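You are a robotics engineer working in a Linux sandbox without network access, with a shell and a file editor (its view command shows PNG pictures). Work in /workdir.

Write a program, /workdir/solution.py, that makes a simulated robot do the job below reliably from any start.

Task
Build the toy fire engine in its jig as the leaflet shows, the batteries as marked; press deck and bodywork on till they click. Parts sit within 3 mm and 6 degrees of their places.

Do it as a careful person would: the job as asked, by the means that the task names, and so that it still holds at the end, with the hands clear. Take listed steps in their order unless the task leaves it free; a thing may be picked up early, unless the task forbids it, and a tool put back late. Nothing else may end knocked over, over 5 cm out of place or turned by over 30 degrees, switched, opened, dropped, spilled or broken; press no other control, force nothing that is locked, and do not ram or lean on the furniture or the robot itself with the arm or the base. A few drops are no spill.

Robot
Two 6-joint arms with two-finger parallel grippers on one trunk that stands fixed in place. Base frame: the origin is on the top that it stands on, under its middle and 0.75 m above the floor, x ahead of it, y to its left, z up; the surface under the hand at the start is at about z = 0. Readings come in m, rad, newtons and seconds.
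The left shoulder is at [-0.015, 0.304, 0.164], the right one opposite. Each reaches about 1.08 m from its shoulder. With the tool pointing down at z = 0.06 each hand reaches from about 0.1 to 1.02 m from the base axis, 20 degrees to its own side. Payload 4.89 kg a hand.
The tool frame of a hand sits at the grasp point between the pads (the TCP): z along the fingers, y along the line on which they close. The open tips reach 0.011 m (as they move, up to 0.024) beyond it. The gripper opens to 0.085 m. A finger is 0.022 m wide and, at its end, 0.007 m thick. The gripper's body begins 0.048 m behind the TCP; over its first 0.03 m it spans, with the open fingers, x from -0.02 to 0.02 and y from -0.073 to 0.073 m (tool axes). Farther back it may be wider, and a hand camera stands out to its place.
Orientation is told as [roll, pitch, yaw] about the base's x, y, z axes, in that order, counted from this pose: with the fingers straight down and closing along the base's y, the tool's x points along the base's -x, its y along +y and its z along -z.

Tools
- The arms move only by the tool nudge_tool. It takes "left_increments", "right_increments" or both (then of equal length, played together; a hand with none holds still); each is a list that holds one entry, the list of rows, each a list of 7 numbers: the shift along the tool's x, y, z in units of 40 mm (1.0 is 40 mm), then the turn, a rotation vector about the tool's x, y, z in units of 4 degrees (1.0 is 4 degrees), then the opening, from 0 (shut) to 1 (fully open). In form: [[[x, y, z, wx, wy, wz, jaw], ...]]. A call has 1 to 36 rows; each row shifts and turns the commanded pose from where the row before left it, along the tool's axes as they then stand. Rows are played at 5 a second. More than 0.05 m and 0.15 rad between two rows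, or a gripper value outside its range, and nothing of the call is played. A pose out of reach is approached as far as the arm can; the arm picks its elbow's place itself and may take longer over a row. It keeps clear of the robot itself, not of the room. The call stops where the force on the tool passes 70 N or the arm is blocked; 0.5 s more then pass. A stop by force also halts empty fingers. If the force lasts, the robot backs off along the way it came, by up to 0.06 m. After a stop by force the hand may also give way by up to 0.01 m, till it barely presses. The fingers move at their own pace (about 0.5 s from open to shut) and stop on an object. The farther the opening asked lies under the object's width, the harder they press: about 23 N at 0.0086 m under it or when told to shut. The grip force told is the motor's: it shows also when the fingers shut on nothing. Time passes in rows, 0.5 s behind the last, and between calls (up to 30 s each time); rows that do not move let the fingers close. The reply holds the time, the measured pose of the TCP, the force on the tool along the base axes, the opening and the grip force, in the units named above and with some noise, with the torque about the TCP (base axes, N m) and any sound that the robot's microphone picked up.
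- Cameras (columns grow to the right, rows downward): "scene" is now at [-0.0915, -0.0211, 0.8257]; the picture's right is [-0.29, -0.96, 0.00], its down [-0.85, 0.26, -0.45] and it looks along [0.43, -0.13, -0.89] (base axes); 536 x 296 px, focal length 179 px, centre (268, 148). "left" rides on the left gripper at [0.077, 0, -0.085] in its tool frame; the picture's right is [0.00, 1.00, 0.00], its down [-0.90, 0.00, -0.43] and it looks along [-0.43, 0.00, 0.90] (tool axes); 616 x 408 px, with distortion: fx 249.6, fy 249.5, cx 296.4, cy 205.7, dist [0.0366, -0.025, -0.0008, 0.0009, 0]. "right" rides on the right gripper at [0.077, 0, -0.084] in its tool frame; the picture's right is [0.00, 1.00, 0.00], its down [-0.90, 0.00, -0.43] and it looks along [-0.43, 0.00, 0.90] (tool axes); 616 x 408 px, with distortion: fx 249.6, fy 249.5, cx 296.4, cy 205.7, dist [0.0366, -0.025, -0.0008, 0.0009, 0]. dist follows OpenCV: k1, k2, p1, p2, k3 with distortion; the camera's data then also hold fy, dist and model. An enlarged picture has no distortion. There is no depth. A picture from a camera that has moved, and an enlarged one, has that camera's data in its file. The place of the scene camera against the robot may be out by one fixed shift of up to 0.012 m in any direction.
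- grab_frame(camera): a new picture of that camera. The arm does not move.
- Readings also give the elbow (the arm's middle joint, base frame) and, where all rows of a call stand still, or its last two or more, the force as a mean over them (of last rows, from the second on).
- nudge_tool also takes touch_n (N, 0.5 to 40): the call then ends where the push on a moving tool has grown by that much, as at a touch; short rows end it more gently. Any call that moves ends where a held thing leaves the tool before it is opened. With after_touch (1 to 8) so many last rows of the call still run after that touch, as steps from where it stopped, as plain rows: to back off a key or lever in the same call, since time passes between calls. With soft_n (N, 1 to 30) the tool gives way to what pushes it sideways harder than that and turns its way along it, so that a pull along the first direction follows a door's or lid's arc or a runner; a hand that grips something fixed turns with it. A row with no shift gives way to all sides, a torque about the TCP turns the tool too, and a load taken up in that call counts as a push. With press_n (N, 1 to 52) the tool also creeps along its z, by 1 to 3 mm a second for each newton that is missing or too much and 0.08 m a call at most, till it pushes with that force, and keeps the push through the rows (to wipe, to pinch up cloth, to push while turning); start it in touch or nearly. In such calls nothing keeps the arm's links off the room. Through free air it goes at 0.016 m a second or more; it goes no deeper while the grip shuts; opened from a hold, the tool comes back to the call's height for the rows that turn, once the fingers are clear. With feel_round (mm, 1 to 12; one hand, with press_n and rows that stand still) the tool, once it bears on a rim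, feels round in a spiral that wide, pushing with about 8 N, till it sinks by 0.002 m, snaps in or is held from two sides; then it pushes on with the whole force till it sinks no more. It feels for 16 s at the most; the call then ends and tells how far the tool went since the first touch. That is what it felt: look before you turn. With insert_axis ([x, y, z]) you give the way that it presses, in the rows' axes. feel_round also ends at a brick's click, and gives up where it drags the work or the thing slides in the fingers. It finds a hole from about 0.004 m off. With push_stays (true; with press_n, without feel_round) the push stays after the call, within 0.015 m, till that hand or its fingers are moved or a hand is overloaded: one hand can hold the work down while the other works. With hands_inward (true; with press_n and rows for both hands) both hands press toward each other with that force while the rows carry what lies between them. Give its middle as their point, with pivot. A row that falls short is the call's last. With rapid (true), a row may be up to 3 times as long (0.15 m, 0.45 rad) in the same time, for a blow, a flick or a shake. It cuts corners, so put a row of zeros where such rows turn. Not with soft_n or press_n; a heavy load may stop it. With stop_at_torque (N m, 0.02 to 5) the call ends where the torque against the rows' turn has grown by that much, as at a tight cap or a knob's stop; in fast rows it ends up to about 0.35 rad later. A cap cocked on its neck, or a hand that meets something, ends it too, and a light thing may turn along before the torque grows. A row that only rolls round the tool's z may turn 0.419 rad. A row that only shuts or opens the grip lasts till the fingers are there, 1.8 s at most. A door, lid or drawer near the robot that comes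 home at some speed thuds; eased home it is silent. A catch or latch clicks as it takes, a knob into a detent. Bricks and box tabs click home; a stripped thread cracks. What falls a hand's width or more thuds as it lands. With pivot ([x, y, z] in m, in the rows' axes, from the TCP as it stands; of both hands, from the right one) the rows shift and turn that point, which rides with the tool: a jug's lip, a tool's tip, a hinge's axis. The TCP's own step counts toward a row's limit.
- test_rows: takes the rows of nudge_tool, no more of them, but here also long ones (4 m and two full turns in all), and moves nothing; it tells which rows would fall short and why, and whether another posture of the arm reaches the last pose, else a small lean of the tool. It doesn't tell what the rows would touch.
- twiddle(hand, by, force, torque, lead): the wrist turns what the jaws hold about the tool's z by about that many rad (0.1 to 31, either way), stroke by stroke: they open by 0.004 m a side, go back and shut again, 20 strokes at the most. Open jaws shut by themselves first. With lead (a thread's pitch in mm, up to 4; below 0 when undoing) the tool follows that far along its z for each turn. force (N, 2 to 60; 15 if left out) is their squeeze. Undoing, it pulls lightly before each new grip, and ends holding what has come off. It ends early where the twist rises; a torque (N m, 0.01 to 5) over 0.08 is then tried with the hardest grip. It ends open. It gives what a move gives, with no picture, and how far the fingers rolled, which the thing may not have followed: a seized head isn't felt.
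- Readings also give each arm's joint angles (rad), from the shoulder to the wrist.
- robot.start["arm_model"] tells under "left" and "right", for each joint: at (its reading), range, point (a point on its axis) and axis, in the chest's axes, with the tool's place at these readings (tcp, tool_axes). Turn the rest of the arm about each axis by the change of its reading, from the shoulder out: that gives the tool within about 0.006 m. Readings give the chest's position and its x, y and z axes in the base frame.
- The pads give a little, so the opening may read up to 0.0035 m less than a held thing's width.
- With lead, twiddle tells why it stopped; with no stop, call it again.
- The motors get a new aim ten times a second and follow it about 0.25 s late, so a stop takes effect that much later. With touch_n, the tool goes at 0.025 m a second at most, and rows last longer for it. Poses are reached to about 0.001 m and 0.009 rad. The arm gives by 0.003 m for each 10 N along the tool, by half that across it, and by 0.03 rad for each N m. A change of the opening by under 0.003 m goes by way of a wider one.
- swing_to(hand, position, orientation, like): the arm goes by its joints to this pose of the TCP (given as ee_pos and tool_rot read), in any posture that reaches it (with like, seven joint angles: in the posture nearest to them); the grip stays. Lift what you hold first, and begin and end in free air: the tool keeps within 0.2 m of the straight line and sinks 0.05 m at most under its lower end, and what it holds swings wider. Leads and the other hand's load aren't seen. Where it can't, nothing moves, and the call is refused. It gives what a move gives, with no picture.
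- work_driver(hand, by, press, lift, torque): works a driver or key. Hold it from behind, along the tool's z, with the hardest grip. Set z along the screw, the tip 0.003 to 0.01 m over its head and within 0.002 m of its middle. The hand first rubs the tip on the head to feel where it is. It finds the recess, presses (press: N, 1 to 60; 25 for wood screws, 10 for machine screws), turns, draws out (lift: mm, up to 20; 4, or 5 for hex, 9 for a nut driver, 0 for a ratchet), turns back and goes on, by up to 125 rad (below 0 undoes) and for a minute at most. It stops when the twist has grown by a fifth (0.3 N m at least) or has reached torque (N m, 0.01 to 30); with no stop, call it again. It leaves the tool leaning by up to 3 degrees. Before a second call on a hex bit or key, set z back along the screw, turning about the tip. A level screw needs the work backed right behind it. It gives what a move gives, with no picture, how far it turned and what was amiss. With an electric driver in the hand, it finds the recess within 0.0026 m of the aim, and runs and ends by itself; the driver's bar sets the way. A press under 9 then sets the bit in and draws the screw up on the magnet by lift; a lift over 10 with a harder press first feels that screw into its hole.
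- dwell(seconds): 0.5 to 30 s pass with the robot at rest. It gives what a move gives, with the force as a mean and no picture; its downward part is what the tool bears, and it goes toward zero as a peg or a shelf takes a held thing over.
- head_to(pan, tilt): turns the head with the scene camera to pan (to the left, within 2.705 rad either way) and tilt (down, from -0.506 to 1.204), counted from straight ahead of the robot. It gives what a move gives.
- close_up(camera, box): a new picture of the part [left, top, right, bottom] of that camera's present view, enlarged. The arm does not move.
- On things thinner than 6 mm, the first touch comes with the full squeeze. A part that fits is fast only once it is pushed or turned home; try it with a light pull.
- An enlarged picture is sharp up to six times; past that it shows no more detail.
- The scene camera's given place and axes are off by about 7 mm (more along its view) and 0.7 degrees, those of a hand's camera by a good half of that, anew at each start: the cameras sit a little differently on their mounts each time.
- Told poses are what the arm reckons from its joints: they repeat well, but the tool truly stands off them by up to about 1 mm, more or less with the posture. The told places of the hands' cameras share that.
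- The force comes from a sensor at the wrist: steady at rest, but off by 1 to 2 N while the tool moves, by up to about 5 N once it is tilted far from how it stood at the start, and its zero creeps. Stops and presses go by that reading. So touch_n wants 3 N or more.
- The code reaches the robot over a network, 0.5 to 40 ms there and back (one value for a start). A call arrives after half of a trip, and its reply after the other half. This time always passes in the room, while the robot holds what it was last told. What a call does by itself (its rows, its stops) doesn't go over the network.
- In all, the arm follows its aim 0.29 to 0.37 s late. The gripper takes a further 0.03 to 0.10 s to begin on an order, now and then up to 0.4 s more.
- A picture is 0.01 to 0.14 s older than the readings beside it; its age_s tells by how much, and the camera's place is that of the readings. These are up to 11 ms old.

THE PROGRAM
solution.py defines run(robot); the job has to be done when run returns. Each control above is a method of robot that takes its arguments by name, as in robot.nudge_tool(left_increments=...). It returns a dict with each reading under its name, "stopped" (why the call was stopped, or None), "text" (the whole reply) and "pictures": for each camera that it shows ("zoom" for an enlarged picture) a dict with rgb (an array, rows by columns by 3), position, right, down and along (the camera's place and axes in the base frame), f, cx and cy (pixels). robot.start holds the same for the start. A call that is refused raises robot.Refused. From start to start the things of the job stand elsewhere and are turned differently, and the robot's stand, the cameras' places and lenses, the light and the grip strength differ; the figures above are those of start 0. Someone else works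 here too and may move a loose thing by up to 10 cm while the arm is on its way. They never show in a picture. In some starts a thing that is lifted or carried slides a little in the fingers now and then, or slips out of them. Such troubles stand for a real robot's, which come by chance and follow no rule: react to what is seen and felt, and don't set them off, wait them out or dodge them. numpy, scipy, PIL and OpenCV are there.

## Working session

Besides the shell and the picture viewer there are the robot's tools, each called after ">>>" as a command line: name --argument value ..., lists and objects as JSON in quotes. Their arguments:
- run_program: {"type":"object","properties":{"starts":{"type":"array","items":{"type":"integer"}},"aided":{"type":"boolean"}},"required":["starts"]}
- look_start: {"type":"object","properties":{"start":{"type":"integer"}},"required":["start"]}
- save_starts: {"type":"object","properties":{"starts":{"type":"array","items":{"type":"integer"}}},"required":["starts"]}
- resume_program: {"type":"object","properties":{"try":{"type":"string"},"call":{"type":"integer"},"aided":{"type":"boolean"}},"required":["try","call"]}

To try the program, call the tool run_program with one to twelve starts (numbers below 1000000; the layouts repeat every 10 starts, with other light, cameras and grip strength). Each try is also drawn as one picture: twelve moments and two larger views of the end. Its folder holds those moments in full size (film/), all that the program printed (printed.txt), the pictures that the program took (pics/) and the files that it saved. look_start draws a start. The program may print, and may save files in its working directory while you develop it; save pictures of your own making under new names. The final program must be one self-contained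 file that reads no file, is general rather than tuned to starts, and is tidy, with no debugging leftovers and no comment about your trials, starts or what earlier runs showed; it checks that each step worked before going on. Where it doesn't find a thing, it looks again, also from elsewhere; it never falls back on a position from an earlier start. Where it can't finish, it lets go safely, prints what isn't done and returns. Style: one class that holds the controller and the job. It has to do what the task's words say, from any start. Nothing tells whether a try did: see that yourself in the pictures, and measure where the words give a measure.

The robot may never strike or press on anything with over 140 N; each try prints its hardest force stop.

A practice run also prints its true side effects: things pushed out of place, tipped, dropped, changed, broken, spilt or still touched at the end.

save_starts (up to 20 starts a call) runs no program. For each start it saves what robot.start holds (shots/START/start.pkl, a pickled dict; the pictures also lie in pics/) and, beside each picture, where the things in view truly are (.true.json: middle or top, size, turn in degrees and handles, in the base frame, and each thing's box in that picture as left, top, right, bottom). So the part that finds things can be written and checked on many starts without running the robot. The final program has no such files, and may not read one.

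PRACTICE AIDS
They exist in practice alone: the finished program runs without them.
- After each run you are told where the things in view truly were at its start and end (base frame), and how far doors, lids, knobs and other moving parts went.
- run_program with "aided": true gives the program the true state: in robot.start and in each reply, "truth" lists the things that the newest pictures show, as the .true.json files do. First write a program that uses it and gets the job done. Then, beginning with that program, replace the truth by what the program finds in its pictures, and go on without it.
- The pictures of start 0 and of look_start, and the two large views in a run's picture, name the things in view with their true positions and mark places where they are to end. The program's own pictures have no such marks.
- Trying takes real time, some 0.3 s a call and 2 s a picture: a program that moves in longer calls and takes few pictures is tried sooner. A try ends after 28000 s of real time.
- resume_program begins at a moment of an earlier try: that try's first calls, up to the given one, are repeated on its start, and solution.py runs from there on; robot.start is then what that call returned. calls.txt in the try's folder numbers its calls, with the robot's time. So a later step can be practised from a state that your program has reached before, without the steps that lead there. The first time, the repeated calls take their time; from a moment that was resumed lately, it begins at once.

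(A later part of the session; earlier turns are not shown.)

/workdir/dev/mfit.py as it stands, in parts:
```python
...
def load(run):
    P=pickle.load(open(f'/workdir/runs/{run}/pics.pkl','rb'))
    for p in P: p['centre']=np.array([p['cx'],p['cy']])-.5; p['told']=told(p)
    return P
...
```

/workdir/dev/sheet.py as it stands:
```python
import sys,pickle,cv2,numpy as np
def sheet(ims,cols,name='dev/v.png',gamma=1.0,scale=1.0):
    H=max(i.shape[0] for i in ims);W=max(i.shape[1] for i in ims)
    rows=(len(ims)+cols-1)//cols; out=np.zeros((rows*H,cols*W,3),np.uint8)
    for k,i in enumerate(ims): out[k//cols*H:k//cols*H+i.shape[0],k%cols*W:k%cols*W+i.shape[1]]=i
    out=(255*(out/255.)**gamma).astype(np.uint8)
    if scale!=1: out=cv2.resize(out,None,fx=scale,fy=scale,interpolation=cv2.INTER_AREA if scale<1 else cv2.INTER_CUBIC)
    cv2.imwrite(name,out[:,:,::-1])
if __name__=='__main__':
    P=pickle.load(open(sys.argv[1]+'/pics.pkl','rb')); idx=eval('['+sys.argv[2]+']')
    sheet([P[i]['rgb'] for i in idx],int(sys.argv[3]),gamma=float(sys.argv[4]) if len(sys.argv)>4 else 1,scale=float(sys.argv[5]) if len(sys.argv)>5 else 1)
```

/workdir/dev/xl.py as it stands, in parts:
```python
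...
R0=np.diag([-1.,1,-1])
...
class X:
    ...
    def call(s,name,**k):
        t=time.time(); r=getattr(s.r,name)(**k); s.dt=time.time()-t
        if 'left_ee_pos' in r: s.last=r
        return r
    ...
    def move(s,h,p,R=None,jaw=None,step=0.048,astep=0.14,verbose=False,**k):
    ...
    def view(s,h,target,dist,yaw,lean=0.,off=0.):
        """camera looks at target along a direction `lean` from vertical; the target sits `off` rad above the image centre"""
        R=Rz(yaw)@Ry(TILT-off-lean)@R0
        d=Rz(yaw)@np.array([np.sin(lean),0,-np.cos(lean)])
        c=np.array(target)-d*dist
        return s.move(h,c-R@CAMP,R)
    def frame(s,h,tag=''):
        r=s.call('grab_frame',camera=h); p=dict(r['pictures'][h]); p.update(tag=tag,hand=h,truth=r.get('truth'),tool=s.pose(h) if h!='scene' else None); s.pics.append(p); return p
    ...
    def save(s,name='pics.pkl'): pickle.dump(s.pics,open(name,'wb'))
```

View /workdir/dev/v.png

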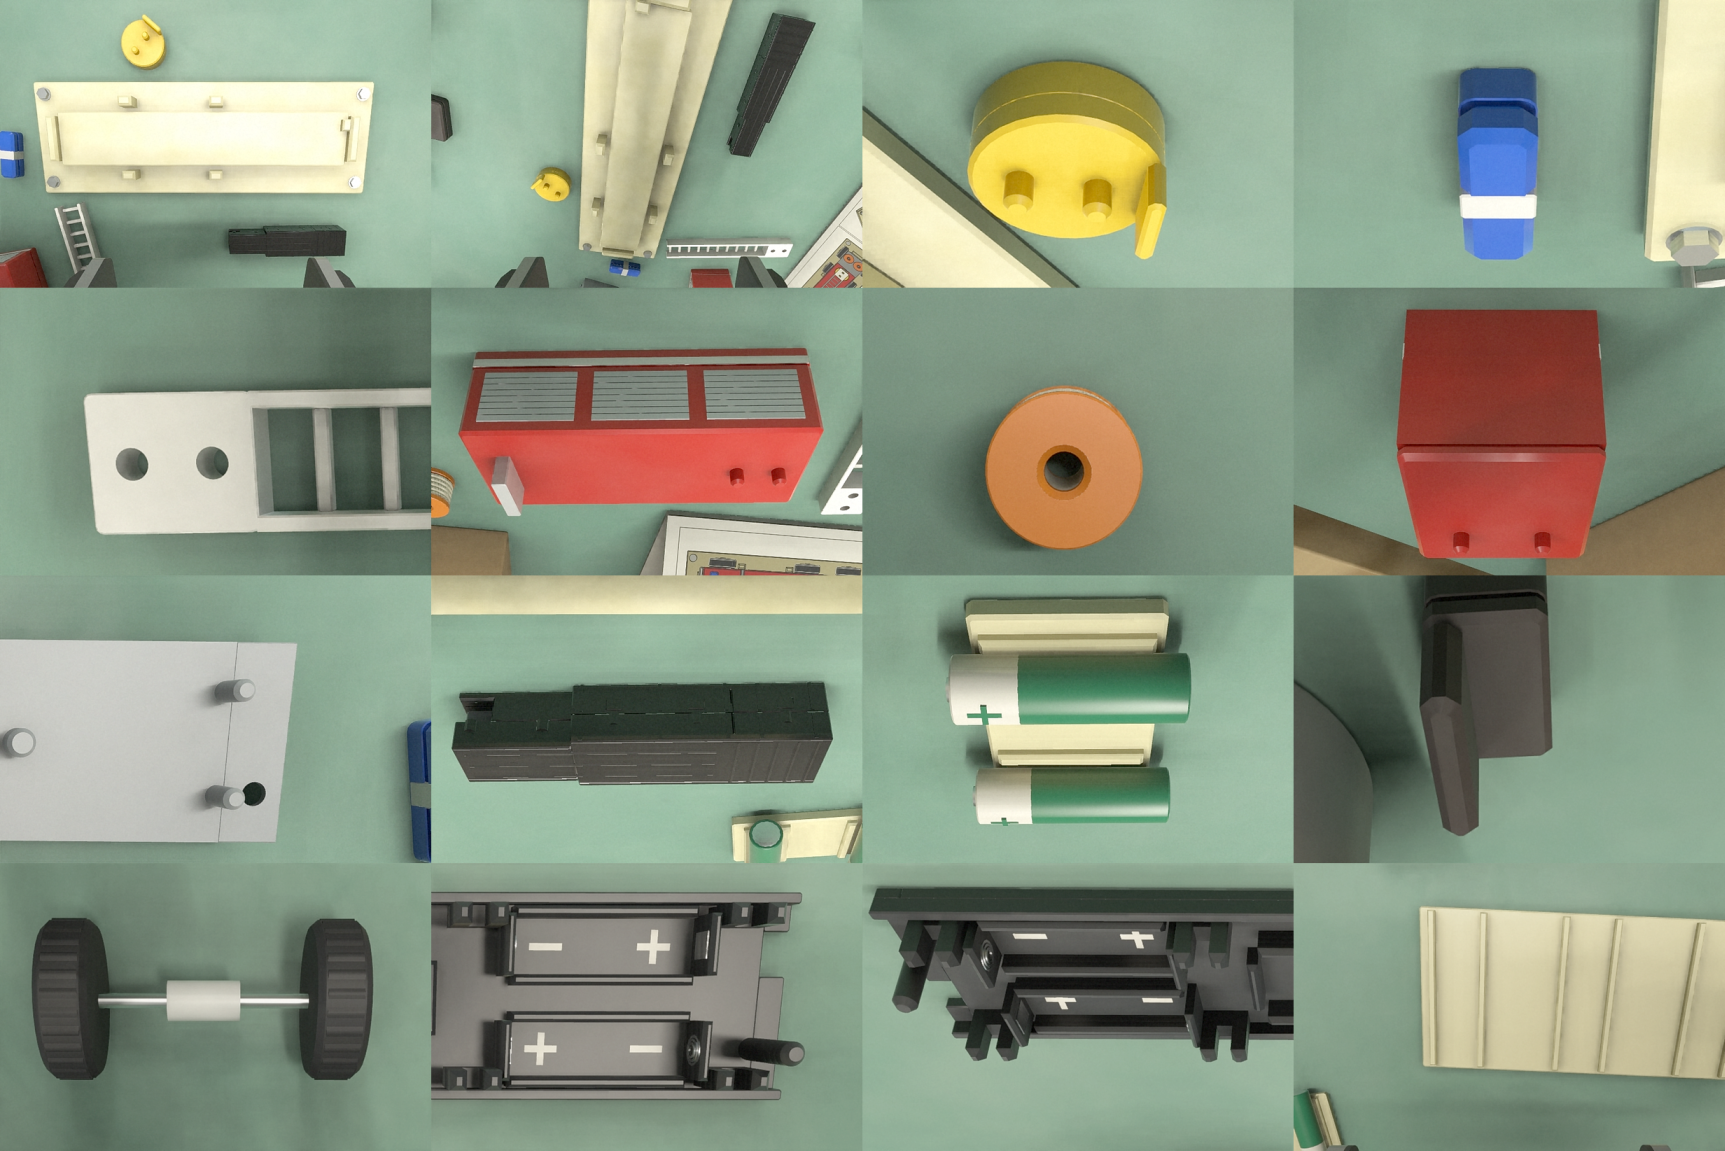

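```bash
cd /workdir && python3 - <<'E'
import pickle,sys,numpy as np
sys.path.insert(0,'dev')
from sheet import sheet
P=pickle.load(open('runs/005_start3/pics.pkl','rb'))
sheet([np.rot90(P[i]['rgb'],2) for i in (49,50,51)]+[P[80]['rgb']],2,gamma=.8,scale=1.4)
E
cat runs/006_start3/printed.txt | cut -c1-260 | head -70; cat solution.py
```

```text
0 0.15 right hand would fall short: row 3, 4, 5, 6 (row 3: the arm would meet the robot's body; short by 0.005 m and 0.0 rad; no clear posture reaches the last pose from here; it does with the tool turned by [-0.367, 0.367, 0.0] rad about the base axes)
0 0.17 right hand would fall short: row 4, 5, 6 (row 4: the arm would meet the robot's body; short by 0.082 m and 0.0 rad; no clear posture reaches the last pose from here; it does with the tool turned by [-0.367, 0.367, 0.0] rad about the base axes)
0 0.19 right hand would fall short: row 5, 6 (row 5: the arm would meet the robot's body; short by 0.051 m and 0.0 rad; another posture of the arm reaches the last pose)
0 0.21 right hand would fall short: row 6 (row 6: the arm would meet the robot's body; short by 0.035 m and 0.0 rad; no clear posture reaches the last pose from here; it does with the tool turned by [-0.192, 0.192, 0.0] rad about the base axes)
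0 0.23 right hand would fall short: row 6 (row 6: the arm would meet the robot's body; short by 0.019 m and 0.0 rad; no clear posture reaches the last pose from here; it does with the tool turned by [-0.192, 0.192, 0.0] rad about the base axes)
0 0.25 every row is in reach
90 0.15 right hand would fall short: row 4, 5, 6 (row 4: the arm would meet the robot's body; short by 0.088 m and 0.0 rad; no clear posture reaches the last pose from here)
90 0.17 right hand would fall short: row 4, 5, 6 (row 4: the arm would meet the robot's body; short by 0.067 m and 0.0 rad; no clear posture reaches the last pose from here; it does with the tool turned by [-0.367, 0.367, 0.0] rad about the base axes)
90 0.19 right hand would fall short: row 5, 6 (row 5: the arm would meet the robot's body; short by 0.039 m and 0.0 rad; another posture of the arm reaches the last pose)
90 0.21 right hand would fall short: row 6 (row 6: the arm would meet the robot's body; short by 0.035 m and 0.0 rad; no clear posture reaches the last pose from here; it does with the tool turned by [-0.192, -0.192, 0.0] rad about the base axes)
90 0.23 right hand would fall short: row 6 (row 6: the arm would meet the robot's body; short by 0.019 m and 0.0 rad; no clear posture reaches the last pose from here; it does with the tool turned by [-0.192, -0.192, 0.0] rad about the base axes)
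90 0.25 every row is in reach
-90 0.15 right hand would fall short: row 4, 5, 6 (row 4: the arm would meet the robot's body; short by 0.088 m and 0.0 rad; no clear posture reaches the last pose from here)
-90 0.17 right hand would fall short: row 4, 5, 6 (row 4: the arm would meet the robot's body; short by 0.067 m and 0.0 rad; no clear posture reaches the last pose from here; it does with the tool turned by [0.0, 0.524, 0.0] rad about the base axes)
-90 0.19 right hand would fall short: row 5, 6 (row 5: the arm would meet the robot's body; short by 0.04 m and 0.0 rad; no clear posture reaches the last pose from here; it does with the tool turned by [0.0, 0.262, 0.0] rad about the base axes)
-90 0.21 right hand would fall short: row 6 (row 6: the arm would meet the robot's body; short by 0.035 m and 0.0 rad; no clear posture reaches the last pose from here; it does with the tool turned by [0.0, 0.262, 0.0] rad about the base axes)
-90 0.23 right hand would fall short: row 6 (row 6: the arm would meet the robot's body; short by 0.019 m and 0.0 rad; no clear posture reaches the last pose from here; it does with the tool turned by [0.0, 0.262, 0.0] rad about the base axes)
-90 0.25 every row is in reach
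170 0.15 right hand would fall short: row 2, 3, 4, 5, 6 (row 2: joint 6 at its end (1 is at the shoulder); short by 0.002 m and 0.349 rad; no clear posture reaches the last pose from here; it does with the tool turned by [-0.524, 0.087, 0.0] rad about the base
170 0.17 right hand would fall short: row 2, 3, 4, 5, 6 (row 2: joint 6 at its end (1 is at the shoulder); short by 0.002 m and 0.349 rad; no clear posture reaches the last pose from here; it does with the tool turned by [-0.262, 0.052, 0.0] rad about the base
170 0.19 right hand would fall short: row 2, 3, 4, 5, 6 (row 2: joint 6 at its end (1 is at the shoulder); short by 0.002 m and 0.349 rad; another posture of the arm reaches the last pose)
170 0.21 right hand would fall short: row 2, 3, 4, 5, 6 (row 2: joint 6 at its end (1 is at the shoulder); short by 0.002 m and 0.349 rad; no clear posture reaches the last pose from here; it does with the tool turned by [-0.209, -0.157, 0.0] rad about the bas
170 0.23 right hand would fall short: row 2, 3, 4, 5, 6 (row 2: joint 6 at its end (1 is at the shoulder); short by 0.002 m and 0.349 rad; no clear posture reaches the last pose from here; it does with the tool turned by [-0.209, -0.157, 0.0] rad about the bas
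170 0.25 right hand would fall short: row 2, 3, 4, 5, 6 (row 2: joint 6 at its end (1 is at the shoulder); short by 0.002 m and 0.349 rad; another posture of the arm reaches the last pose)
dict_keys(['stopped', 'text', 'right hand would fall short', 'pictures']) 6.2551140785217285
move right [ 0.12 -0.15  0.12] err [-1.1 -1.7 -0.4] 0.0095 rows 9 t 7.4 dt 1.0 F [0.2, -0.2, 0.2] None 
grip right 0.085 0.0852 0.0 [0.5, -0.3, 0.3] None 
grip right 0.06 0.06 0.1 [0.5, -0.2, 0.4] None 
grip right 0.04 0.04 0.1 [0.2, 0.0, 0.1] None 
grip right 0.025 0.0252 0.1 [0.6, -0.1, 0.4] None 
grip right 0.012 0.012 0.2 [0.3, -0.1, 0.5] None 
grip right 0 0.0 33.2 [0.4, 0.2, 0.3] None 
move right [ 0.13 -0.12  0.  ] err [-0.1  0.9 24.1] 0.0055 rows 18 t 18.2 dt 1.0 F [0.5, 0.0, 0.7] stopped in row 8 (right hand): the force on the tool changed by as much as was asked; the commanded pose now lies on the row's line, as far along as the tool got
 [0.1299, -0.1191, 0.0241] 0.0
[0.1299, -0.1192, 0.0241] [0.1, -0.3, 0.4]
move right [ 0.13 -0.12  0.  ] err [ 0.6  0.1 23.7] 0.002 rows 18 t 22.9 dt 0.9 F [0.3, -0.1, 0.5] stopped in row 8 (right hand): the force on the tool changed by as much as was asked; the commanded pose now lies on the row's line, as far along as the tool got
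 [0.1306, -0.1199, 0.0237] 0.03
[0.1305, -0.12, 0.0237] [0.3, 0.0, 0.8]
move right [ 0.13 -0.12  0.  ] err [ 0.   0.9 20. ] 0.002 rows 18 t 28.0 dt 1.4 F [-0.5, 0.2, 1.1] stopped in row 10 (right hand): the force on the tool changed by as much as was asked; the commanded pose now lies on the row's line, as far along as the tool go
 [0.13, -0.1191, 0.02] 0.056
[0.13, -0.1191, 0.02] [-0.5, -0.1, 0.9]
move right [ 0.13 -0.12  0.  ] err [ 0.  -0.4 11.1] 0.003 rows 18 t 34.0 dt 1.7 F [0.6, 0.1, 1.3] stopped in row 15 (right hand): the force on the tool changed by as much as was asked; the commanded pose now lies on the row's line, as far along as the tool got
 [0.13, -0.1204, 0.0111] 0.0852
[0.13, -0.1204, 0.0111] [0.3, 0.2, 1.0]
move right [ 0.13 -0.12  0.2 ] err [-1.3 -0.6 -0.3] 0.0022 rows 4 t 36.5 dt 0.6 F [-0.3, 0.0, 0.6] None 
[0.1291, -0.1203, 0.2] [-0.003, 0.004, 1.0]
[0.1291, -0.1203, 0.2] [-0.003, 0.004, 1.0]
[0.1291, -0.1203, 0.2] [-0.003, 0.004, 1.0]
[0.1291, -0.1203, 0.2] [-0.003, 0.004, 1.0]
import sys; sys.path.insert(0,'/workdir/dev')
from xl import *
def run(robot):
    x=X(robot); t0=time.time()
    x.move('left',[0.35,0.55,0.35],R0)
    x.move('right',[0.36,-0.42,0.25],R0)
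    def test(h,path):
        p,R=x.pose(h); rows=[]
        for q,Q in path:
            q=np.array(q); rows.append([float(v) for v in [*(R.T@(q-p)/.04),*(Rot.from_matrix(R.T@Q).as_rotvec()/np.radians(4)),.6]]); p,R=q,Q
        return robot.test_rows(**{h+'_increments':[rows]})
    for yaw in (0,90,-90,170):
      for r in (.15,.17,.19,.21,.23,.25):
        Q=Rz(np.radians(yaw))@R0
        res=test('right',[([.36,-.42,.25],Rz(np.radians(yaw/2))@R0),([.36,-.42,.25],Q),([.06+r,-.42,.25],Q),([.06+r,-.42,.15],Q),([.06+r,-.42,.1],Q),([.06+r,-.42,.03],Q)])
        print(yaw,r,res['text'][:600])
    print(res.keys(),time.time()-t0)
    x.move('right',[0.12,-0.15,0.12],Rz(1.0)@R0)
    for w in (.085,.06,.04,.025,.012,0):
        x.grip('right',w,2); x.zoom('right',[110,170,470,408],'finger'); x.pics[-1]['w']=x.last['right_grip_width']
    for w in (0,.03,.056,.085):
        x.move('right',[0.13,-0.12,0.035],Rz(1.0)@R0,jaw=w/.085)
        r=x.move('right',[0.13,-0.12,0.0],step=.002,touch_n=3); print(r['text'][:0],r['right_ee_pos'],r['right_grip_width'])
        r=x.call('dwell',seconds=.5); print(r['right_ee_pos'],r['right_force'])
    x.move('right',[0.13,-0.12,0.2],verbose=True)
    for i in range(4): r=x.call('dwell',seconds=.5); print(r['right_ee_pos'],r['right_tool_rot'])
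    x.save()
```

View /workdir/dev/v.png

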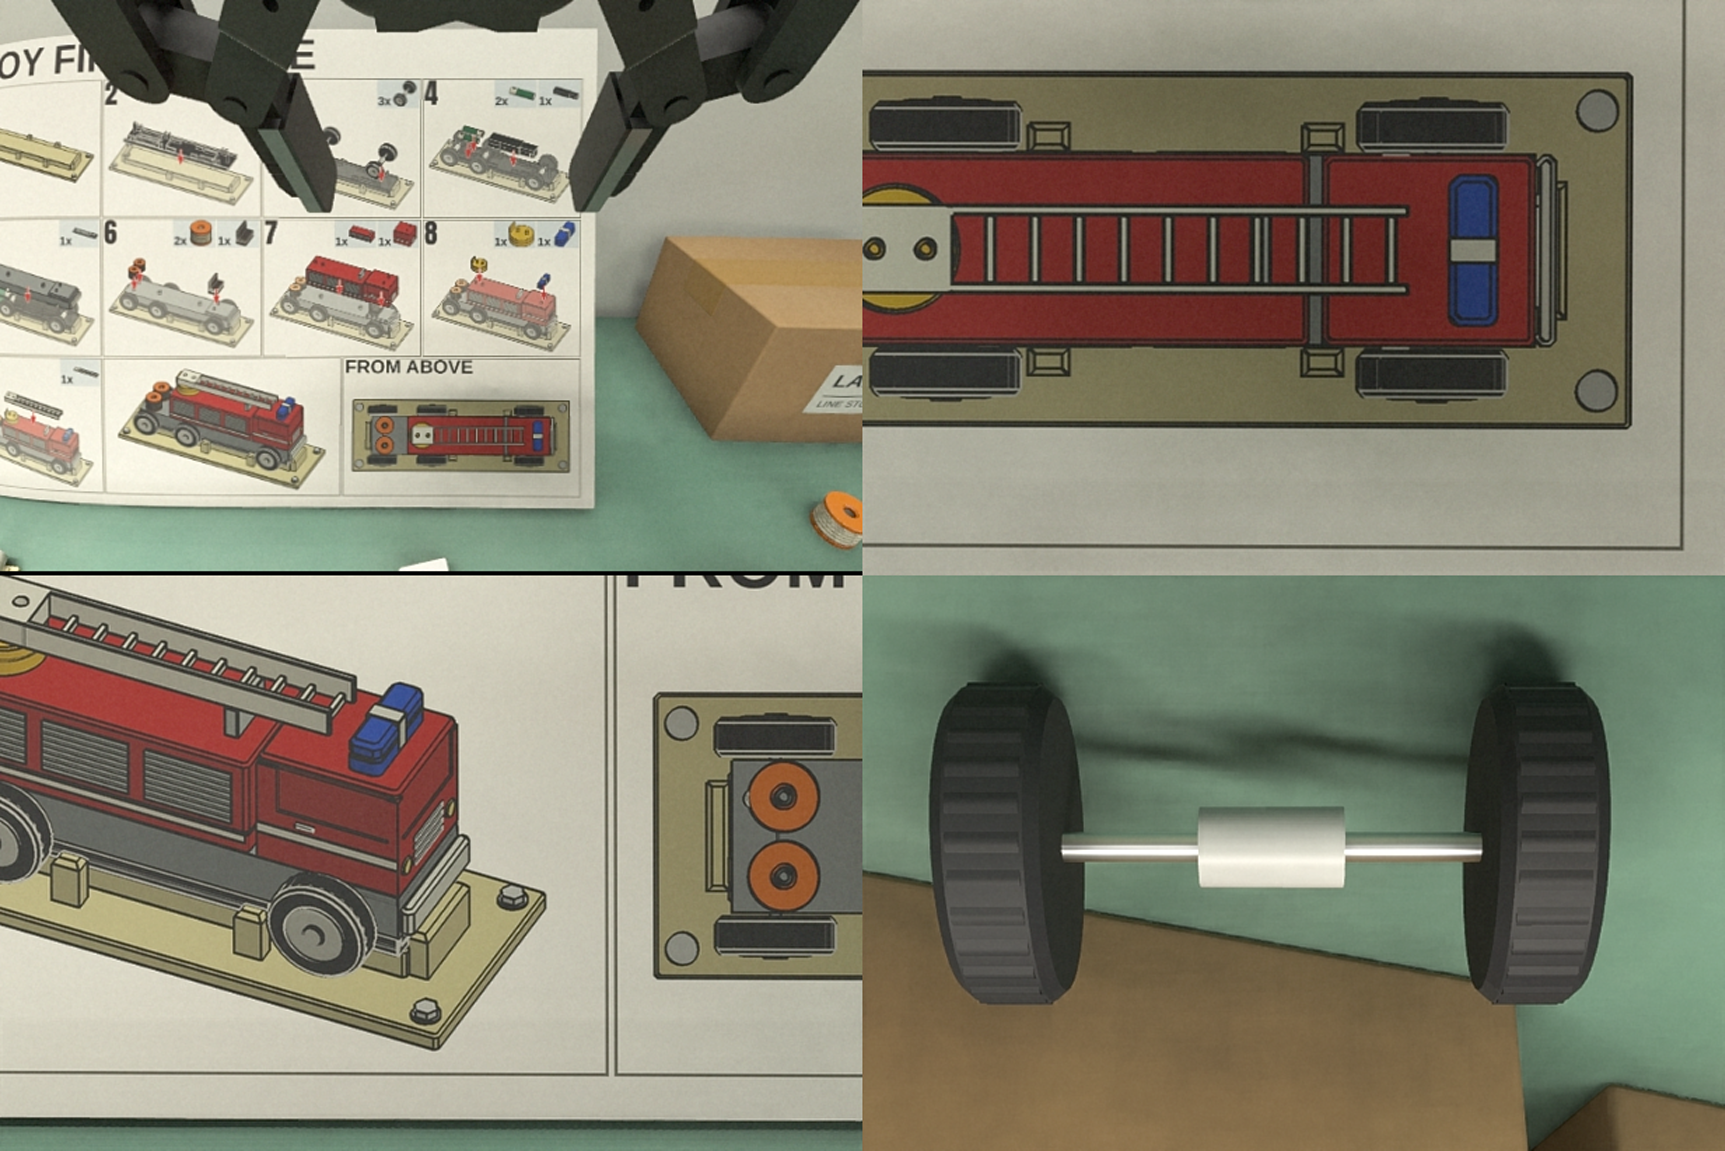

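```bash
cd /workdir && cat > solution.py <<'E'
import sys; sys.path.insert(0,'/workdir/dev')
from xl import *
def run(robot):
    x=X(robot); t0=time.time(); print('wall',t0)
    x.move('left',[0.25,0.70,0.40],R0)
    for y in (-.15,-.5,-.85):
        x.view('right',[.30,y,0],.45,0); x.call('dwell',seconds=.5); x.frame('right','survey')
    x.move('right',[0.25,-0.70,0.40],R0)
    for y in (.5,.15):
        x.view('left',[.30,y,0],.45,0); x.call('dwell',seconds=.5); x.frame('left','survey')
    x.save(); print('wall',time.time(),time.time()-t0,x.last['t'])
E
```

```text
(no output)
```

>>> run_program --starts '[100,101,102,103,104,105,106,107,108,109]' --aided true

```text
start 100: the program ran to its end; ended at 27 s after 17 calls; force stops 0; side effects: none; picture: runs/008_start100/film.png
truly, at the start (base frame, m): chassis middle [0.155, 0.008, 0.015], turned 69.0 degrees; wheel axle middle [0.243, 0.228, 0.022], turned -3.0 degrees; wheel axle middle [0.35, 0.201, 0.022], turned -94.0 degrees; wheel axle middle [0.387, -0.299, 0.022], turned 50.0 degrees; drive gearbox middle [0.09, -0.241, 0.011], turned -31.0 degrees; penlight battery middle [0.447, -0.113, 0.012], turned 1.0 degrees; penlight battery middle [0.449, -0.159, 0.012], turned 1.0 degrees; bench seat middle [0.425, -0.448, 0.017], turned 2.0 degrees; hose reel middle [0.466, -0.288, 0.01], turned -73.0 degrees; hose reel middle [0.283, -0.052, 0.01], turned 94.0 degrees; deck middle [0.154, -0.565, 0.018], turned -4.0 degrees; cab middle [0.395, -0.755, 0.029], turned 7.0 degrees; light bar middle [0.515, -0.542, 0.008], turned -149.0 degrees; tank body middle [0.365, -0.592, 0.029], turned 88.0 degrees; turntable middle [0.456, -0.381, 0.012], turned -90.0 degrees; ladder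 middle [0.45, -0.59, 0.006], turned -98.0 degrees
truly, at the end (base frame, m): chassis middle [0.155, 0.008, 0.015], turned 69.0 degrees; wheel axle middle [0.243, 0.228, 0.022], turned -3.0 degrees; wheel axle middle [0.35, 0.201, 0.022], turned -94.0 degrees; wheel axle middle [0.387, -0.299, 0.022], turned 50.0 degrees; drive gearbox middle [0.09, -0.241, 0.011], turned -31.0 degrees; penlight battery middle [0.447, -0.113, 0.012], turned 1.0 degrees; penlight battery middle [0.449, -0.159, 0.012], turned 1.0 degrees; bench seat middle [0.425, -0.448, 0.017], turned 2.0 degrees; hose reel middle [0.466, -0.288, 0.01], turned -73.0 degrees; hose reel middle [0.283, -0.052, 0.01], turned 94.0 degrees; deck middle [0.154, -0.565, 0.018], turned -4.0 degrees; cab middle [0.395, -0.755, 0.029], turned 7.0 degrees; light bar middle [0.515, -0.542, 0.008], turned -149.0 degrees; tank body middle [0.365, -0.592, 0.029], turned 88.0 degrees; turntable middle [0.456, -0.381, 0.012], turned -90.0 degrees; ladder middle [0.45, -0.59, 0.006], turned -98.0 degrees
wall 1798043925.6464589
wall 1798043955.6247663 29.978307962417603 27.0

start 101: the program ran to its end; ended at 25 s after 17 calls; force stops 0; side effects: none; picture: runs/008_start101/film.png
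truly, at the start (base frame, m): chassis middle [0.243, 0.03, 0.015], turned -92.0 degrees; wheel axle middle [0.407, 0.214, 0.022], turned 132.0 degrees; wheel axle middle [0.065, -0.119, 0.022], turned 117.0 degrees; wheel axle middle [0.164, -0.221, 0.022], turned -177.0 degrees; drive gearbox middle [0.365, -0.238, 0.011], turned -97.0 degrees; penlight battery middle [0.439, -0.085, 0.012], turned 2.0 degrees; penlight battery middle [0.441, -0.131, 0.012], turned 2.0 degrees; bench seat middle [0.164, -0.115, 0.017], turned -45.0 degrees; hose reel middle [0.321, -0.098, 0.01], turned -9.0 degrees; hose reel middle [0.342, -0.382, 0.01], turned 64.0 degrees; deck middle [0.171, -0.688, 0.018], turned -48.0 degrees; cab middle [0.353, -0.702, 0.029], turned 52.0 degrees; light bar middle [0.104, -0.288, 0.008], turned 31.0 degrees; tank body middle [0.365, -0.492, 0.029], turned 92.0 degrees; turntable middle [0.404, -0.345, 0.012], turned 131.0 degrees; ladder middle [0.48, -0.621, 0.006], turned -68.0 degrees
truly, at the end (base frame, m): chassis middle [0.243, 0.03, 0.015], turned -92.0 degrees; wheel axle middle [0.407, 0.214, 0.022], turned 132.0 degrees; wheel axle middle [0.065, -0.119, 0.022], turned 117.0 degrees; wheel axle middle [0.164, -0.221, 0.022], turned -177.0 degrees; drive gearbox middle [0.365, -0.238, 0.011], turned -97.0 degrees; penlight battery middle [0.439, -0.085, 0.012], turned 2.0 degrees; penlight battery middle [0.441, -0.131, 0.012], turned 2.0 degrees; bench seat middle [0.164, -0.115, 0.017], turned -45.0 degrees; hose reel middle [0.321, -0.098, 0.01], turned -9.0 degrees; hose reel middle [0.342, -0.382, 0.01], turned 64.0 degrees; deck middle [0.171, -0.688, 0.018], turned -48.0 degrees; cab middle [0.353, -0.702, 0.029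], turned 52.0 degrees; light bar middle [0.104, -0.288, 0.008], turned 31.0 degrees; tank body middle [0.365, -0.492, 0.029], turned 92.0 degrees; turntable middle [0.404, -0.345, 0.012], turned 131.0 degrees; ladder middle [0.48, -0.621, 0.006], turned -68.0 degrees
wall 1798043971.1093283
wall 1798043999.155988 28.04665970802307 24.6

start 102: the program ran to its end; ended at 28 s after 17 calls; force stops 0; side effects: none; picture: runs/008_start102/film.png
truly, at the start (base frame, m): chassis middle [0.112, -0.178, 0.015], turned 42.0 degrees; wheel axle middle [0.372, -0.437, 0.022], turned -143.0 degrees; wheel axle middle [0.153, -0.598, 0.022], turned 172.0 degrees; wheel axle middle [0.486, -0.217, 0.022], turned -164.0 degrees; drive gearbox middle [0.419, -0.566, 0.011], turned 105.0 degrees; penlight battery middle [0.468, -0.415, 0.012], turned -8.0 degrees; penlight battery middle [0.462, -0.461, 0.012], turned -8.0 degrees; hose reel middle [0.454, -0.314, 0.01], turned -12.0 degrees; hose reel middle [0.487, -0.838, 0.01], turned 109.0 degrees; deck middle [0.107, -0.958, 0.018], turned 85.0 degrees; cab middle [0.352, -0.983, 0.029], turned -103.0 degrees; light bar middle [0.489, -0.621, 0.008], turned 113.0 degrees; tank body middle [0.274, -0.823, 0.029], turned -123.0 degrees; turntable middle [0.353, -0.685, 0.012], turned 16.0 degrees; ladder middle [0.414, -0.833, 0.006], turned -97.0 degrees; carton of wheels middle [0.64, -0.16, 0.075], turned -89.0 degrees
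truly, at the end (base frame, m): chassis middle [0.112, -0.178, 0.015], turned 42.0 degrees; wheel axle middle [0.372, -0.437, 0.022], turned -143.0 degrees; wheel axle middle [0.153, -0.598, 0.022], turned 172.0 degrees; wheel axle middle [0.486, -0.217, 0.022], turned -164.0 degrees; drive gearbox middle [0.419, -0.566, 0.011], turned 105.0 degrees; penlight battery middle [0.468, -0.415, 0.012], turned -8.0 degrees; penlight battery middle [0.462, -0.461, 0.012], turned -8.0 degrees; bench seat middle [0.483, -0.734, 0.017], turned 84.0 degrees; hose reel middle [0.454, -0.314, 0.01], turned -12.0 degrees; hose reel middle [0.487, -0.838, 0.01], turned 109.0 degrees; deck middle [0.107, -0.958, 0.018], turned 85.0 degrees; cab middle [0.352, -0.983, 0.029], turned -103.0 degrees; light bar middle [0.489, -0.621, 0.008], turned 113.0 degrees; tank body middle [0.274, -0.823, 0.029], turned -123.0 degrees; turntable middle [0.353, -0.685, 0.012], turned 16.0 degrees; ladder middle [0.414, -0.833, 0.006], turned -97.0 degrees
wall 1798043949.4643312
wall 1798043978.2739475 28.809616565704346 28.3

start 103: the program ran to its end; ended at 22 s after 17 calls; force stops 0; side effects: none; picture: runs/008_start103/film.png
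truly, at the start (base frame, m): chassis middle [0.262, 0.386, 0.015], turned -82.0 degrees; wheel axle middle [0.508, 0.48, 0.022], turned 18.0 degrees; wheel axle middle [0.041, 0.25, 0.022], turned -146.0 degrees; wheel axle middle [0.061, 0.125, 0.022], turned 77.0 degrees; drive gearbox middle [0.376, 0.102, 0.011], turned -89.0 degrees; penlight battery middle [0.463, 0.204, 0.012], turned 8.0 degrees; penlight battery middle [0.469, 0.158, 0.012], turned 8.0 degrees; bench seat middle [0.085, 0.026, 0.017], turned -8.0 degrees; hose reel middle [0.555, 0.275, 0.01], turned 172.0 degrees; hose reel middle [0.521, -0.338, 0.01], turned 98.0 degrees; deck middle [0.223, -0.346, 0.018], turned -106.0 degrees; cab middle [0.479, -0.456, 0.029], turned -49.0 degrees; light bar middle [0.29, -0.167, 0.008], turned -95.0 degrees; tank body middle [0.428, -0.225, 0.029], turned -79.0 degrees; turntable middle [0.192, -0.033, 0.012], turned -40.0 degrees; ladder middle [0.42, -0.1, 0.006], turned -169.0 degrees
truly, at the end (base frame, m): chassis middle [0.262, 0.386, 0.015], turned -82.0 degrees; wheel axle middle [0.508, 0.48, 0.022], turned 18.0 degrees; wheel axle middle [0.041, 0.25, 0.022], turned -146.0 degrees; wheel axle middle [0.061, 0.125, 0.022], turned 77.0 degrees; drive gearbox middle [0.376, 0.102, 0.011], turned -89.0 degrees; penlight battery middle [0.463, 0.204, 0.012], turned 8.0 degrees; penlight battery middle [0.469, 0.158, 0.012], turned 8.0 degrees; bench seat middle [0.085, 0.026, 0.017], turned -8.0 degrees; hose reel middle [0.555, 0.275, 0.01], turned 172.0 degrees; hose reel middle [0.521, -0.338, 0.01], turned 98.0 degrees; deck middle [0.223, -0.346, 0.018], turned -106.0 degrees; cab middle [0.479, -0.456, 0.029], turned -49.0 degrees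; light bar middle [0.29, -0.167, 0.008], turned -95.0 degrees; tank body middle [0.428, -0.225, 0.029], turned -79.0 degrees; turntable middle [0.192, -0.033, 0.012], turned -40.0 degrees; ladder middle [0.42, -0.1, 0.006], turned -169.0 degrees
wall 1798043951.1180894
wall 1798043975.017572 23.89948296546936 22.2

start 104: the program ran to its end; ended at 23 s after 17 calls; force stops 0; side effects: none; picture: runs/008_start104/film.png
truly, at the start (base frame, m): chassis middle [0.179, 0.112, 0.015], turned 78.0 degrees; wheel axle middle [0.259, 0.176, 0.022], turned -12.0 degrees; wheel axle middle [0.453, 0.227, 0.022], turned -55.0 degrees; wheel axle middle [0.374, -0.092, 0.022], turned 177.0 degrees; drive gearbox middle [0.16, -0.119, 0.011], turned 85.0 degrees; penlight battery middle [0.46, -0.107, 0.012], turned -6.0 degrees; penlight battery middle [0.455, -0.153, 0.012], turned -6.0 degrees; bench seat middle [0.468, -0.616, 0.017], turned 167.0 degrees; hose reel middle [0.21, -0.262, 0.01], turned -176.0 degrees; hose reel middle [0.46, 0.018, 0.01], turned 165.0 degrees; deck middle [0.354, -0.63, 0.018], turned -84.0 degrees; cab middle [0.413, -0.356, 0.029], turned 37.0 degrees; light bar middle [0.384, -0.273, 0.008], turned -99.0 degrees; turntable middle [0.446, -0.713, 0.012], turned -110.0 degrees; ladder middle [0.488, -0.383, 0.006], turned -90.0 degrees; carton of wheels middle [0.64, 0.14, 0.075], turned -89.0 degrees
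truly, at the end (base frame, m): chassis middle [0.179, 0.112, 0.015], turned 78.0 degrees; wheel axle middle [0.259, 0.176, 0.022], turned -12.0 degrees; wheel axle middle [0.453, 0.227, 0.022], turned -55.0 degrees; wheel axle middle [0.374, -0.092, 0.022], turned 177.0 degrees; drive gearbox middle [0.16, -0.119, 0.011], turned 85.0 degrees; penlight battery middle [0.46, -0.107, 0.012], turned -6.0 degrees; penlight battery middle [0.455, -0.153, 0.012], turned -6.0 degrees; bench seat middle [0.468, -0.616, 0.017], turned 167.0 degrees; hose reel middle [0.21, -0.262, 0.01], turned -176.0 degrees; hose reel middle [0.46, 0.018, 0.01], turned 165.0 degrees; deck middle [0.354, -0.63, 0.018], turned -84.0 degrees; cab middle [0.413, -0.356, 0.029], turned 37.0 degrees; light bar middle [0.384, -0.273, 0.008], turned -99.0 degrees; tank body middle [0.086, -0.622, 0.029], turned 111.0 degrees; turntable middle [0.446, -0.713, 0.012], turned -110.0 degrees; ladder middle [0.488, -0.383, 0.006], turned -90.0 degrees
wall 1798043926.8681304
wall 1798043953.402245 26.534114837646484 23.1

start 105: the program ran to its end; ended at 21 s after 17 calls; force stops 0; side effects: none; picture: runs/008_start105/film.png
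truly, at the start (base frame, m): chassis middle [0.21, 0.343, 0.015], turned 70.0 degrees; wheel axle middle [0.343, 0.608, 0.024], turned -149.0 degrees; wheel axle middle [0.461, 0.58, 0.022], turned -89.0 degrees; wheel axle middle [0.404, 0.414, 0.024], turned 6.0 degrees; drive gearbox middle [0.349, 0.257, 0.011], turned 109.0 degrees; penlight battery middle [0.433, 0.258, 0.012], turned -5.0 degrees; penlight battery middle [0.429, 0.211, 0.012], turned -5.0 degrees; bench seat middle [0.381, 0.087, 0.017], turned 38.0 degrees; hose reel middle [0.434, 0.013, 0.01], turned -74.0 degrees; hose reel middle [0.202, -0.033, 0.01], turned -51.0 degrees; deck middle [0.129, -0.143, 0.018], turned -93.0 degrees; cab middle [0.293, -0.369, 0.029], turned -83.0 degrees; light bar middle [0.188, 0.176, 0.008], turned 83.0 degrees; tank body middle [0.289, -0.166, 0.029], turned -118.0 degrees; turntable middle [0.51, -0.176, 0.012], turned 180.0 degrees; ladder middle [0.41, -0.136, 0.006], turned -72.0 degrees
truly, at the end (base frame, m): chassis middle [0.21, 0.343, 0.015], turned 70.0 degrees; wheel axle middle [0.343, 0.608, 0.024], turned -149.0 degrees; wheel axle middle [0.461, 0.58, 0.022], turned -89.0 degrees; wheel axle middle [0.404, 0.414, 0.024], turned 6.0 degrees; drive gearbox middle [0.349, 0.257, 0.011], turned 109.0 degrees; penlight battery middle [0.433, 0.258, 0.012], turned -5.0 degrees; penlight battery middle [0.429, 0.211, 0.012], turned -5.0 degrees; bench seat middle [0.381, 0.087, 0.017], turned 38.0 degrees; hose reel middle [0.434, 0.013, 0.01], turned -74.0 degrees; hose reel middle [0.202, -0.033, 0.01], turned -51.0 degrees; deck middle [0.129, -0.143, 0.018], turned -93.0 degrees; cab middle [0.293, -0.369, 0.029], turned -83.0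 degrees; light bar middle [0.188, 0.176, 0.008], turned 83.0 degrees; tank body middle [0.289, -0.166, 0.029], turned -118.0 degrees; turntable middle [0.51, -0.176, 0.012], turned 180.0 degrees; ladder middle [0.41, -0.136, 0.006], turned -72.0 degrees
wall 1798043927.003592
move right [ 0.3328 -0.5     0.3401] err [-1.   0.2  2.2] 0.003 rows 9 t 7.2 dt 1.7 F [0.0, -0.5, 0.4] None 
wall 1798043953.2933795 26.289788007736206 21.1

start 106: the program ran to its end; ended at 26 s after 17 calls; force stops 0; side effects: none; picture: runs/008_start106/film.png
truly, at the start (base frame, m): chassis middle [0.164, -0.119, 0.015], turned 68.0 degrees; wheel axle middle [0.488, 0.113, 0.022], turned 67.0 degrees; wheel axle middle [0.22, 0.107, 0.022], turned 79.0 degrees; wheel axle middle [0.461, -0.002, 0.022], turned 170.0 degrees; drive gearbox middle [0.355, -0.168, 0.011], turned -82.0 degrees; penlight battery middle [0.467, -0.139, 0.012], turned -3.0 degrees; penlight battery middle [0.465, -0.185, 0.012], turned -3.0 degrees; bench seat middle [0.459, -0.37, 0.017], turned -60.0 degrees; hose reel middle [0.4, -0.331, 0.01], turned -103.0 degrees; hose reel middle [0.342, -0.305, 0.01], turned -19.0 degrees; deck middle [0.251, -0.614, 0.018], turned 86.0 degrees; cab middle [0.148, -0.607, 0.029], turned 67.0 degrees; light bar middle [0.48, -0.46, 0.008], turned -131.0 degrees; tank body middle [0.381, -0.585, 0.029], turned 47.0 degrees; turntable middle [0.408, -0.459, 0.012], turned 139.0 degrees; ladder middle [0.191, -0.378, 0.006], turned 84.0 degrees
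truly, at the end (base frame, m): chassis middle [0.164, -0.119, 0.015], turned 68.0 degrees; wheel axle middle [0.488, 0.113, 0.022], turned 67.0 degrees; wheel axle middle [0.22, 0.107, 0.022], turned 79.0 degrees; wheel axle middle [0.461, -0.002, 0.022], turned 170.0 degrees; drive gearbox middle [0.355, -0.168, 0.011], turned -82.0 degrees; penlight battery middle [0.467, -0.139, 0.012], turned -3.0 degrees; penlight battery middle [0.465, -0.185, 0.012], turned -3.0 degrees; bench seat middle [0.459, -0.37, 0.017], turned -60.0 degrees; hose reel middle [0.4, -0.331, 0.01], turned -103.0 degrees; hose reel middle [0.342, -0.305, 0.01], turned -19.0 degrees; deck middle [0.251, -0.614, 0.018], turned 86.0 degrees; cab middle [0.148, -0.607, 0.029], turned 67.0 degrees; light bar middle [0.48, -0.46, 0.008], turned -131.0 degrees; tank body middle [0.381, -0.585, 0.029], turned 47.0 degrees; turntable middle [0.408, -0.459, 0.012], turned 139.0 degrees; ladder middle [0.191, -0.378, 0.006], turned 84.0 degrees
wall 1798043950.0271192
wall 1798043976.9888623 26.961743593215942 25.7

start 107: the program ran to its end; ended at 26 s after 17 calls; force stops 0; side effects: none; picture: runs/008_start107/film.png
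truly, at the start (base frame, m): chassis middle [0.136, -0.215, 0.015], turned -11.0 degrees; wheel axle middle [0.201, -0.012, 0.022], turned 58.0 degrees; wheel axle middle [0.438, -0.011, 0.022], turned -118.0 degrees; wheel axle middle [0.349, -0.255, 0.024], turned -5.0 degrees; drive gearbox middle [0.478, -0.157, 0.011], turned 119.0 degrees; penlight battery middle [0.43, -0.41, 0.012], turned 24.0 degrees; penlight battery middle [0.449, -0.452, 0.012], turned 24.0 degrees; bench seat middle [0.205, -0.525, 0.017], turned -10.0 degrees; hose reel middle [0.518, -0.729, 0.01], turned 25.0 degrees; hose reel middle [0.208, -0.703, 0.01], turned 167.0 degrees; deck middle [0.092, -0.666, 0.018], turned 103.0 degrees; cab middle [0.395, -0.604, 0.029], turned -176.0 degrees; light bar middle [0.414, -0.33, 0.008], turned -78.0 degrees; tank body middle [0.359, -0.746, 0.029], turned -61.0 degrees; turntable middle [0.46, -0.747, 0.012], turned 69.0 degrees; ladder middle [0.278, -0.912, 0.006], turned -22.0 degrees
truly, at the end (base frame, m): chassis middle [0.136, -0.215, 0.015], turned -11.0 degrees; wheel axle middle [0.201, -0.012, 0.022], turned 58.0 degrees; wheel axle middle [0.438, -0.011, 0.022], turned -118.0 degrees; wheel axle middle [0.349, -0.255, 0.024], turned -5.0 degrees; drive gearbox middle [0.478, -0.157, 0.011], turned 119.0 degrees; penlight battery middle [0.43, -0.41, 0.012], turned 24.0 degrees; penlight battery middle [0.449, -0.452, 0.012], turned 24.0 degrees; bench seat middle [0.205, -0.525, 0.017], turned -10.0 degrees; hose reel middle [0.518, -0.729, 0.01], turned 25.0 degrees; hose reel middle [0.208, -0.703, 0.01], turned 167.0 degrees; deck middle [0.092, -0.666, 0.018], turned 103.0 degrees; cab middle [0.395, -0.604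, 0.029], turned -176.0 degrees; light bar middle [0.414, -0.33, 0.008], turned -78.0 degrees; tank body middle [0.359, -0.746, 0.029], turned -61.0 degrees; turntable middle [0.46, -0.747, 0.012], turned 69.0 degrees; ladder middle [0.278, -0.912, 0.006], turned -22.0 degrees
wall 1798043949.7480702
move right [ 0.3328 -0.5     0.3401] err [-2.2  0.1  1. ] 0.0086 rows 9 t 13.3 dt 1.9 F [-1.2, -0.4, -0.3] None 
wall 1798043978.0480638 28.299993753433228 25.8

start 108: the program ran to its end; ended at 25 s after 17 calls; force stops 0; side effects: none; picture: runs/008_start108/film.png
truly, at the start (base frame, m): chassis middle [0.165, 0.004, 0.015], turned 82.0 degrees; wheel axle middle [0.232, 0.224, 0.022], turned -89.0 degrees; wheel axle middle [0.313, -0.027, 0.024], turned 160.0 degrees; wheel axle middle [0.491, 0.124, 0.022], turned -141.0 degrees; drive gearbox middle [0.368, -0.178, 0.011], turned -76.0 degrees; penlight battery middle [0.47, -0.147, 0.012], turned 12.0 degrees; penlight battery middle [0.48, -0.192, 0.012], turned 12.0 degrees; bench seat middle [0.196, -0.243, 0.017], turned 90.0 degrees; hose reel middle [0.43, -0.33, 0.01], turned -117.0 degrees; hose reel middle [0.404, -0.084, 0.01], turned -11.0 degrees; deck middle [0.147, -0.622, 0.018], turned 134.0 degrees; cab middle [0.334, -0.583, 0.029], turned -110.0 degrees; light bar middle [0.355, -0.293, 0.008], turned -44.0 degrees; tank body middle [0.522, -0.508, 0.029], turned 2.0 degrees; turntable middle [0.381, -0.407, 0.012], turned 173.0 degrees; ladder middle [0.113, -0.272, 0.006], turned 112.0 degrees
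truly, at the end (base frame, m): chassis middle [0.165, 0.004, 0.015], turned 82.0 degrees; wheel axle middle [0.232, 0.224, 0.022], turned -89.0 degrees; wheel axle middle [0.313, -0.027, 0.024], turned 160.0 degrees; wheel axle middle [0.491, 0.124, 0.022], turned -141.0 degrees; drive gearbox middle [0.368, -0.178, 0.011], turned -76.0 degrees; penlight battery middle [0.47, -0.147, 0.012], turned 12.0 degrees; penlight battery middle [0.48, -0.192, 0.012], turned 12.0 degrees; bench seat middle [0.196, -0.243, 0.017], turned 90.0 degrees; hose reel middle [0.43, -0.33, 0.01], turned -117.0 degrees; hose reel middle [0.404, -0.084, 0.01], turned -11.0 degrees; deck middle [0.147, -0.622, 0.018], turned 134.0 degrees; cab middle [0.334, -0.583, 0.029], turned -110.0 degrees; light bar middle [0.355, -0.293, 0.008], turned -44.0 degrees; tank body middle [0.522, -0.508, 0.029], turned 2.0 degrees; turntable middle [0.381, -0.407, 0.012], turned 173.0 degrees; ladder middle [0.113, -0.272, 0.006], turned 112.0 degrees
wall 1798043972.2044582
wall 1798043999.4669425 27.262484550476074 25.5

start 109: the program ran to its end; ended at 27 s after 17 calls; force stops 0; side effects: none; picture: runs/008_start109/film.png
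truly, at the start (base frame, m): chassis middle [0.097, -0.224, 0.015], turned -150.0 degrees; wheel axle middle [0.309, -0.108, 0.022], turned 96.0 degrees; wheel axle middle [0.47, -0.197, 0.022], turned 60.0 degrees; wheel axle middle [0.23, -0.313, 0.022], turned -40.0 degrees; drive gearbox middle [0.385, -0.518, 0.011], turned -101.0 degrees; penlight battery middle [0.472, -0.393, 0.012], turned 3.0 degrees; penlight battery middle [0.475, -0.439, 0.012], turned 3.0 degrees; bench seat middle [0.511, -0.29, 0.017], turned 159.0 degrees; hose reel middle [0.149, -0.598, 0.01], turned -118.0 degrees; hose reel middle [0.345, -0.709, 0.01], turned -9.0 degrees; deck middle [0.255, -0.876, 0.018], turned -89.0 degrees; cab middle [0.446, -0.997, 0.029], turned 155.0 degrees; tank body middle [0.344, -0.863, 0.029], turned -90.0 degrees; turntable middle [0.479, -0.593, 0.012], turned -69.0 degrees; ladder middle [0.483, -0.866, 0.006], turned -145.0 degrees; carton of wheels middle [0.64, -0.16, 0.075], turned -89.0 degrees
truly, at the end (base frame, m): chassis middle [0.097, -0.224, 0.015], turned -150.0 degrees; wheel axle middle [0.309, -0.108, 0.022], turned 96.0 degrees; wheel axle middle [0.47, -0.197, 0.022], turned 60.0 degrees; wheel axle middle [0.23, -0.313, 0.022], turned -40.0 degrees; drive gearbox middle [0.385, -0.518, 0.011], turned -101.0 degrees; penlight battery middle [0.472, -0.393, 0.012], turned 3.0 degrees; penlight battery middle [0.475, -0.439, 0.012], turned 3.0 degrees; bench seat middle [0.511, -0.29, 0.017], turned 159.0 degrees; hose reel middle [0.149, -0.598, 0.01], turned -118.0 degrees; hose reel middle [0.345, -0.709, 0.01], turned -9.0 degrees; deck middle [0.255, -0.876, 0.018], turned -89.0 degrees; cab middle [0.446, -0.997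, 0.029], turned 155.0 degrees; light bar middle [0.099, -0.734, 0.008], turned -162.0 degrees; tank body middle [0.344, -0.863, 0.029], turned -90.0 degrees; turntable middle [0.479, -0.593, 0.012], turned -69.0 degrees; ladder middle [0.483, -0.866, 0.006], turned -145.0 degrees
wall 1798043925.6615276
wall 1798043954.185707 28.524179697036743 26.8
```

```bash
cd /workdir && python3 - <<'E'
import pickle,sys,numpy as np
sys.path.insert(0,'dev')
from sheet import sheet
ims=[]
for s in (100,102,105,107):
    P=pickle.load(open(f'runs/008_start{s}/pics.pkl','rb'))
    ims+=[P[i]['rgb'] for i in (4,0,1,2)]
print({k:(v if k not in('rgb','truth') else type(v)) for k,v in P[0].items()})
print(str(P[0]['truth'])[:600])
sheet(ims,4,scale=.75)
E
```

```text
{'position': array([ 0.3001, -0.1513,  0.4512]), 'right': array([-0.0024,  1.    ,  0.0041]), 'down': array([ 1.    ,  0.0024, -0.0038]), 'along': array([-0.0039,  0.0041, -1.    ]), 'f': 249.6, 'cx': 296.4, 'cy': 205.7, 'fy': 249.5, 'dist': array([ 0.0366, -0.025 , -0.0008,  0.0009,  0.    ]), 'model': 'radial', 'age_s': 0.048, 'rgb': <class 'numpy.ndarray'>, 'tag': 'survey', 'hand': 'right', 'truth': <class 'list'>, 'tool': (array([ 0.3327, -0.1505,  0.3411]), array([[-0.90085955, -0.00482959, -0.43408381],
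       [-0.00630612,  0.99997819,  0.00196147],
       [ 0.43406487,  0.00450439, -0.90087036]]))}
[{'name': 'chassis', 'centre': [0.136, -0.215, 0.015], 'size': [0.26, 0.056, 0.03], 'yaw': -11.0, 'tilt': 0, 'foot_top_z': [0.0, 0.03]}, {'name': 'wheel axle', 'centre': [0.201, -0.012, 0.022], 'size': [0.043, 0.086, 0.043], 'yaw': 58.0, 'tilt': 0, 'foot_top_z': [0.0, 0.043]}, {'name': 'wheel axle', 'centre': [0.438, -0.011, 0.022], 'size': [0.043, 0.086, 0.043], 'yaw': -118.0, 'tilt': 0, 'foot_top_z': [0.0, 0.043]}, {'name': 'wheel axle', 'centre': [0.349, -0.255, 0.024], 'size': [0.043, 0.086, 0.043], 'yaw': -5.0, 'tilt': 12, 'foot_top_z': [-0.004, 0.052]}, {'name': 'drive gearbox', 'centre'
```

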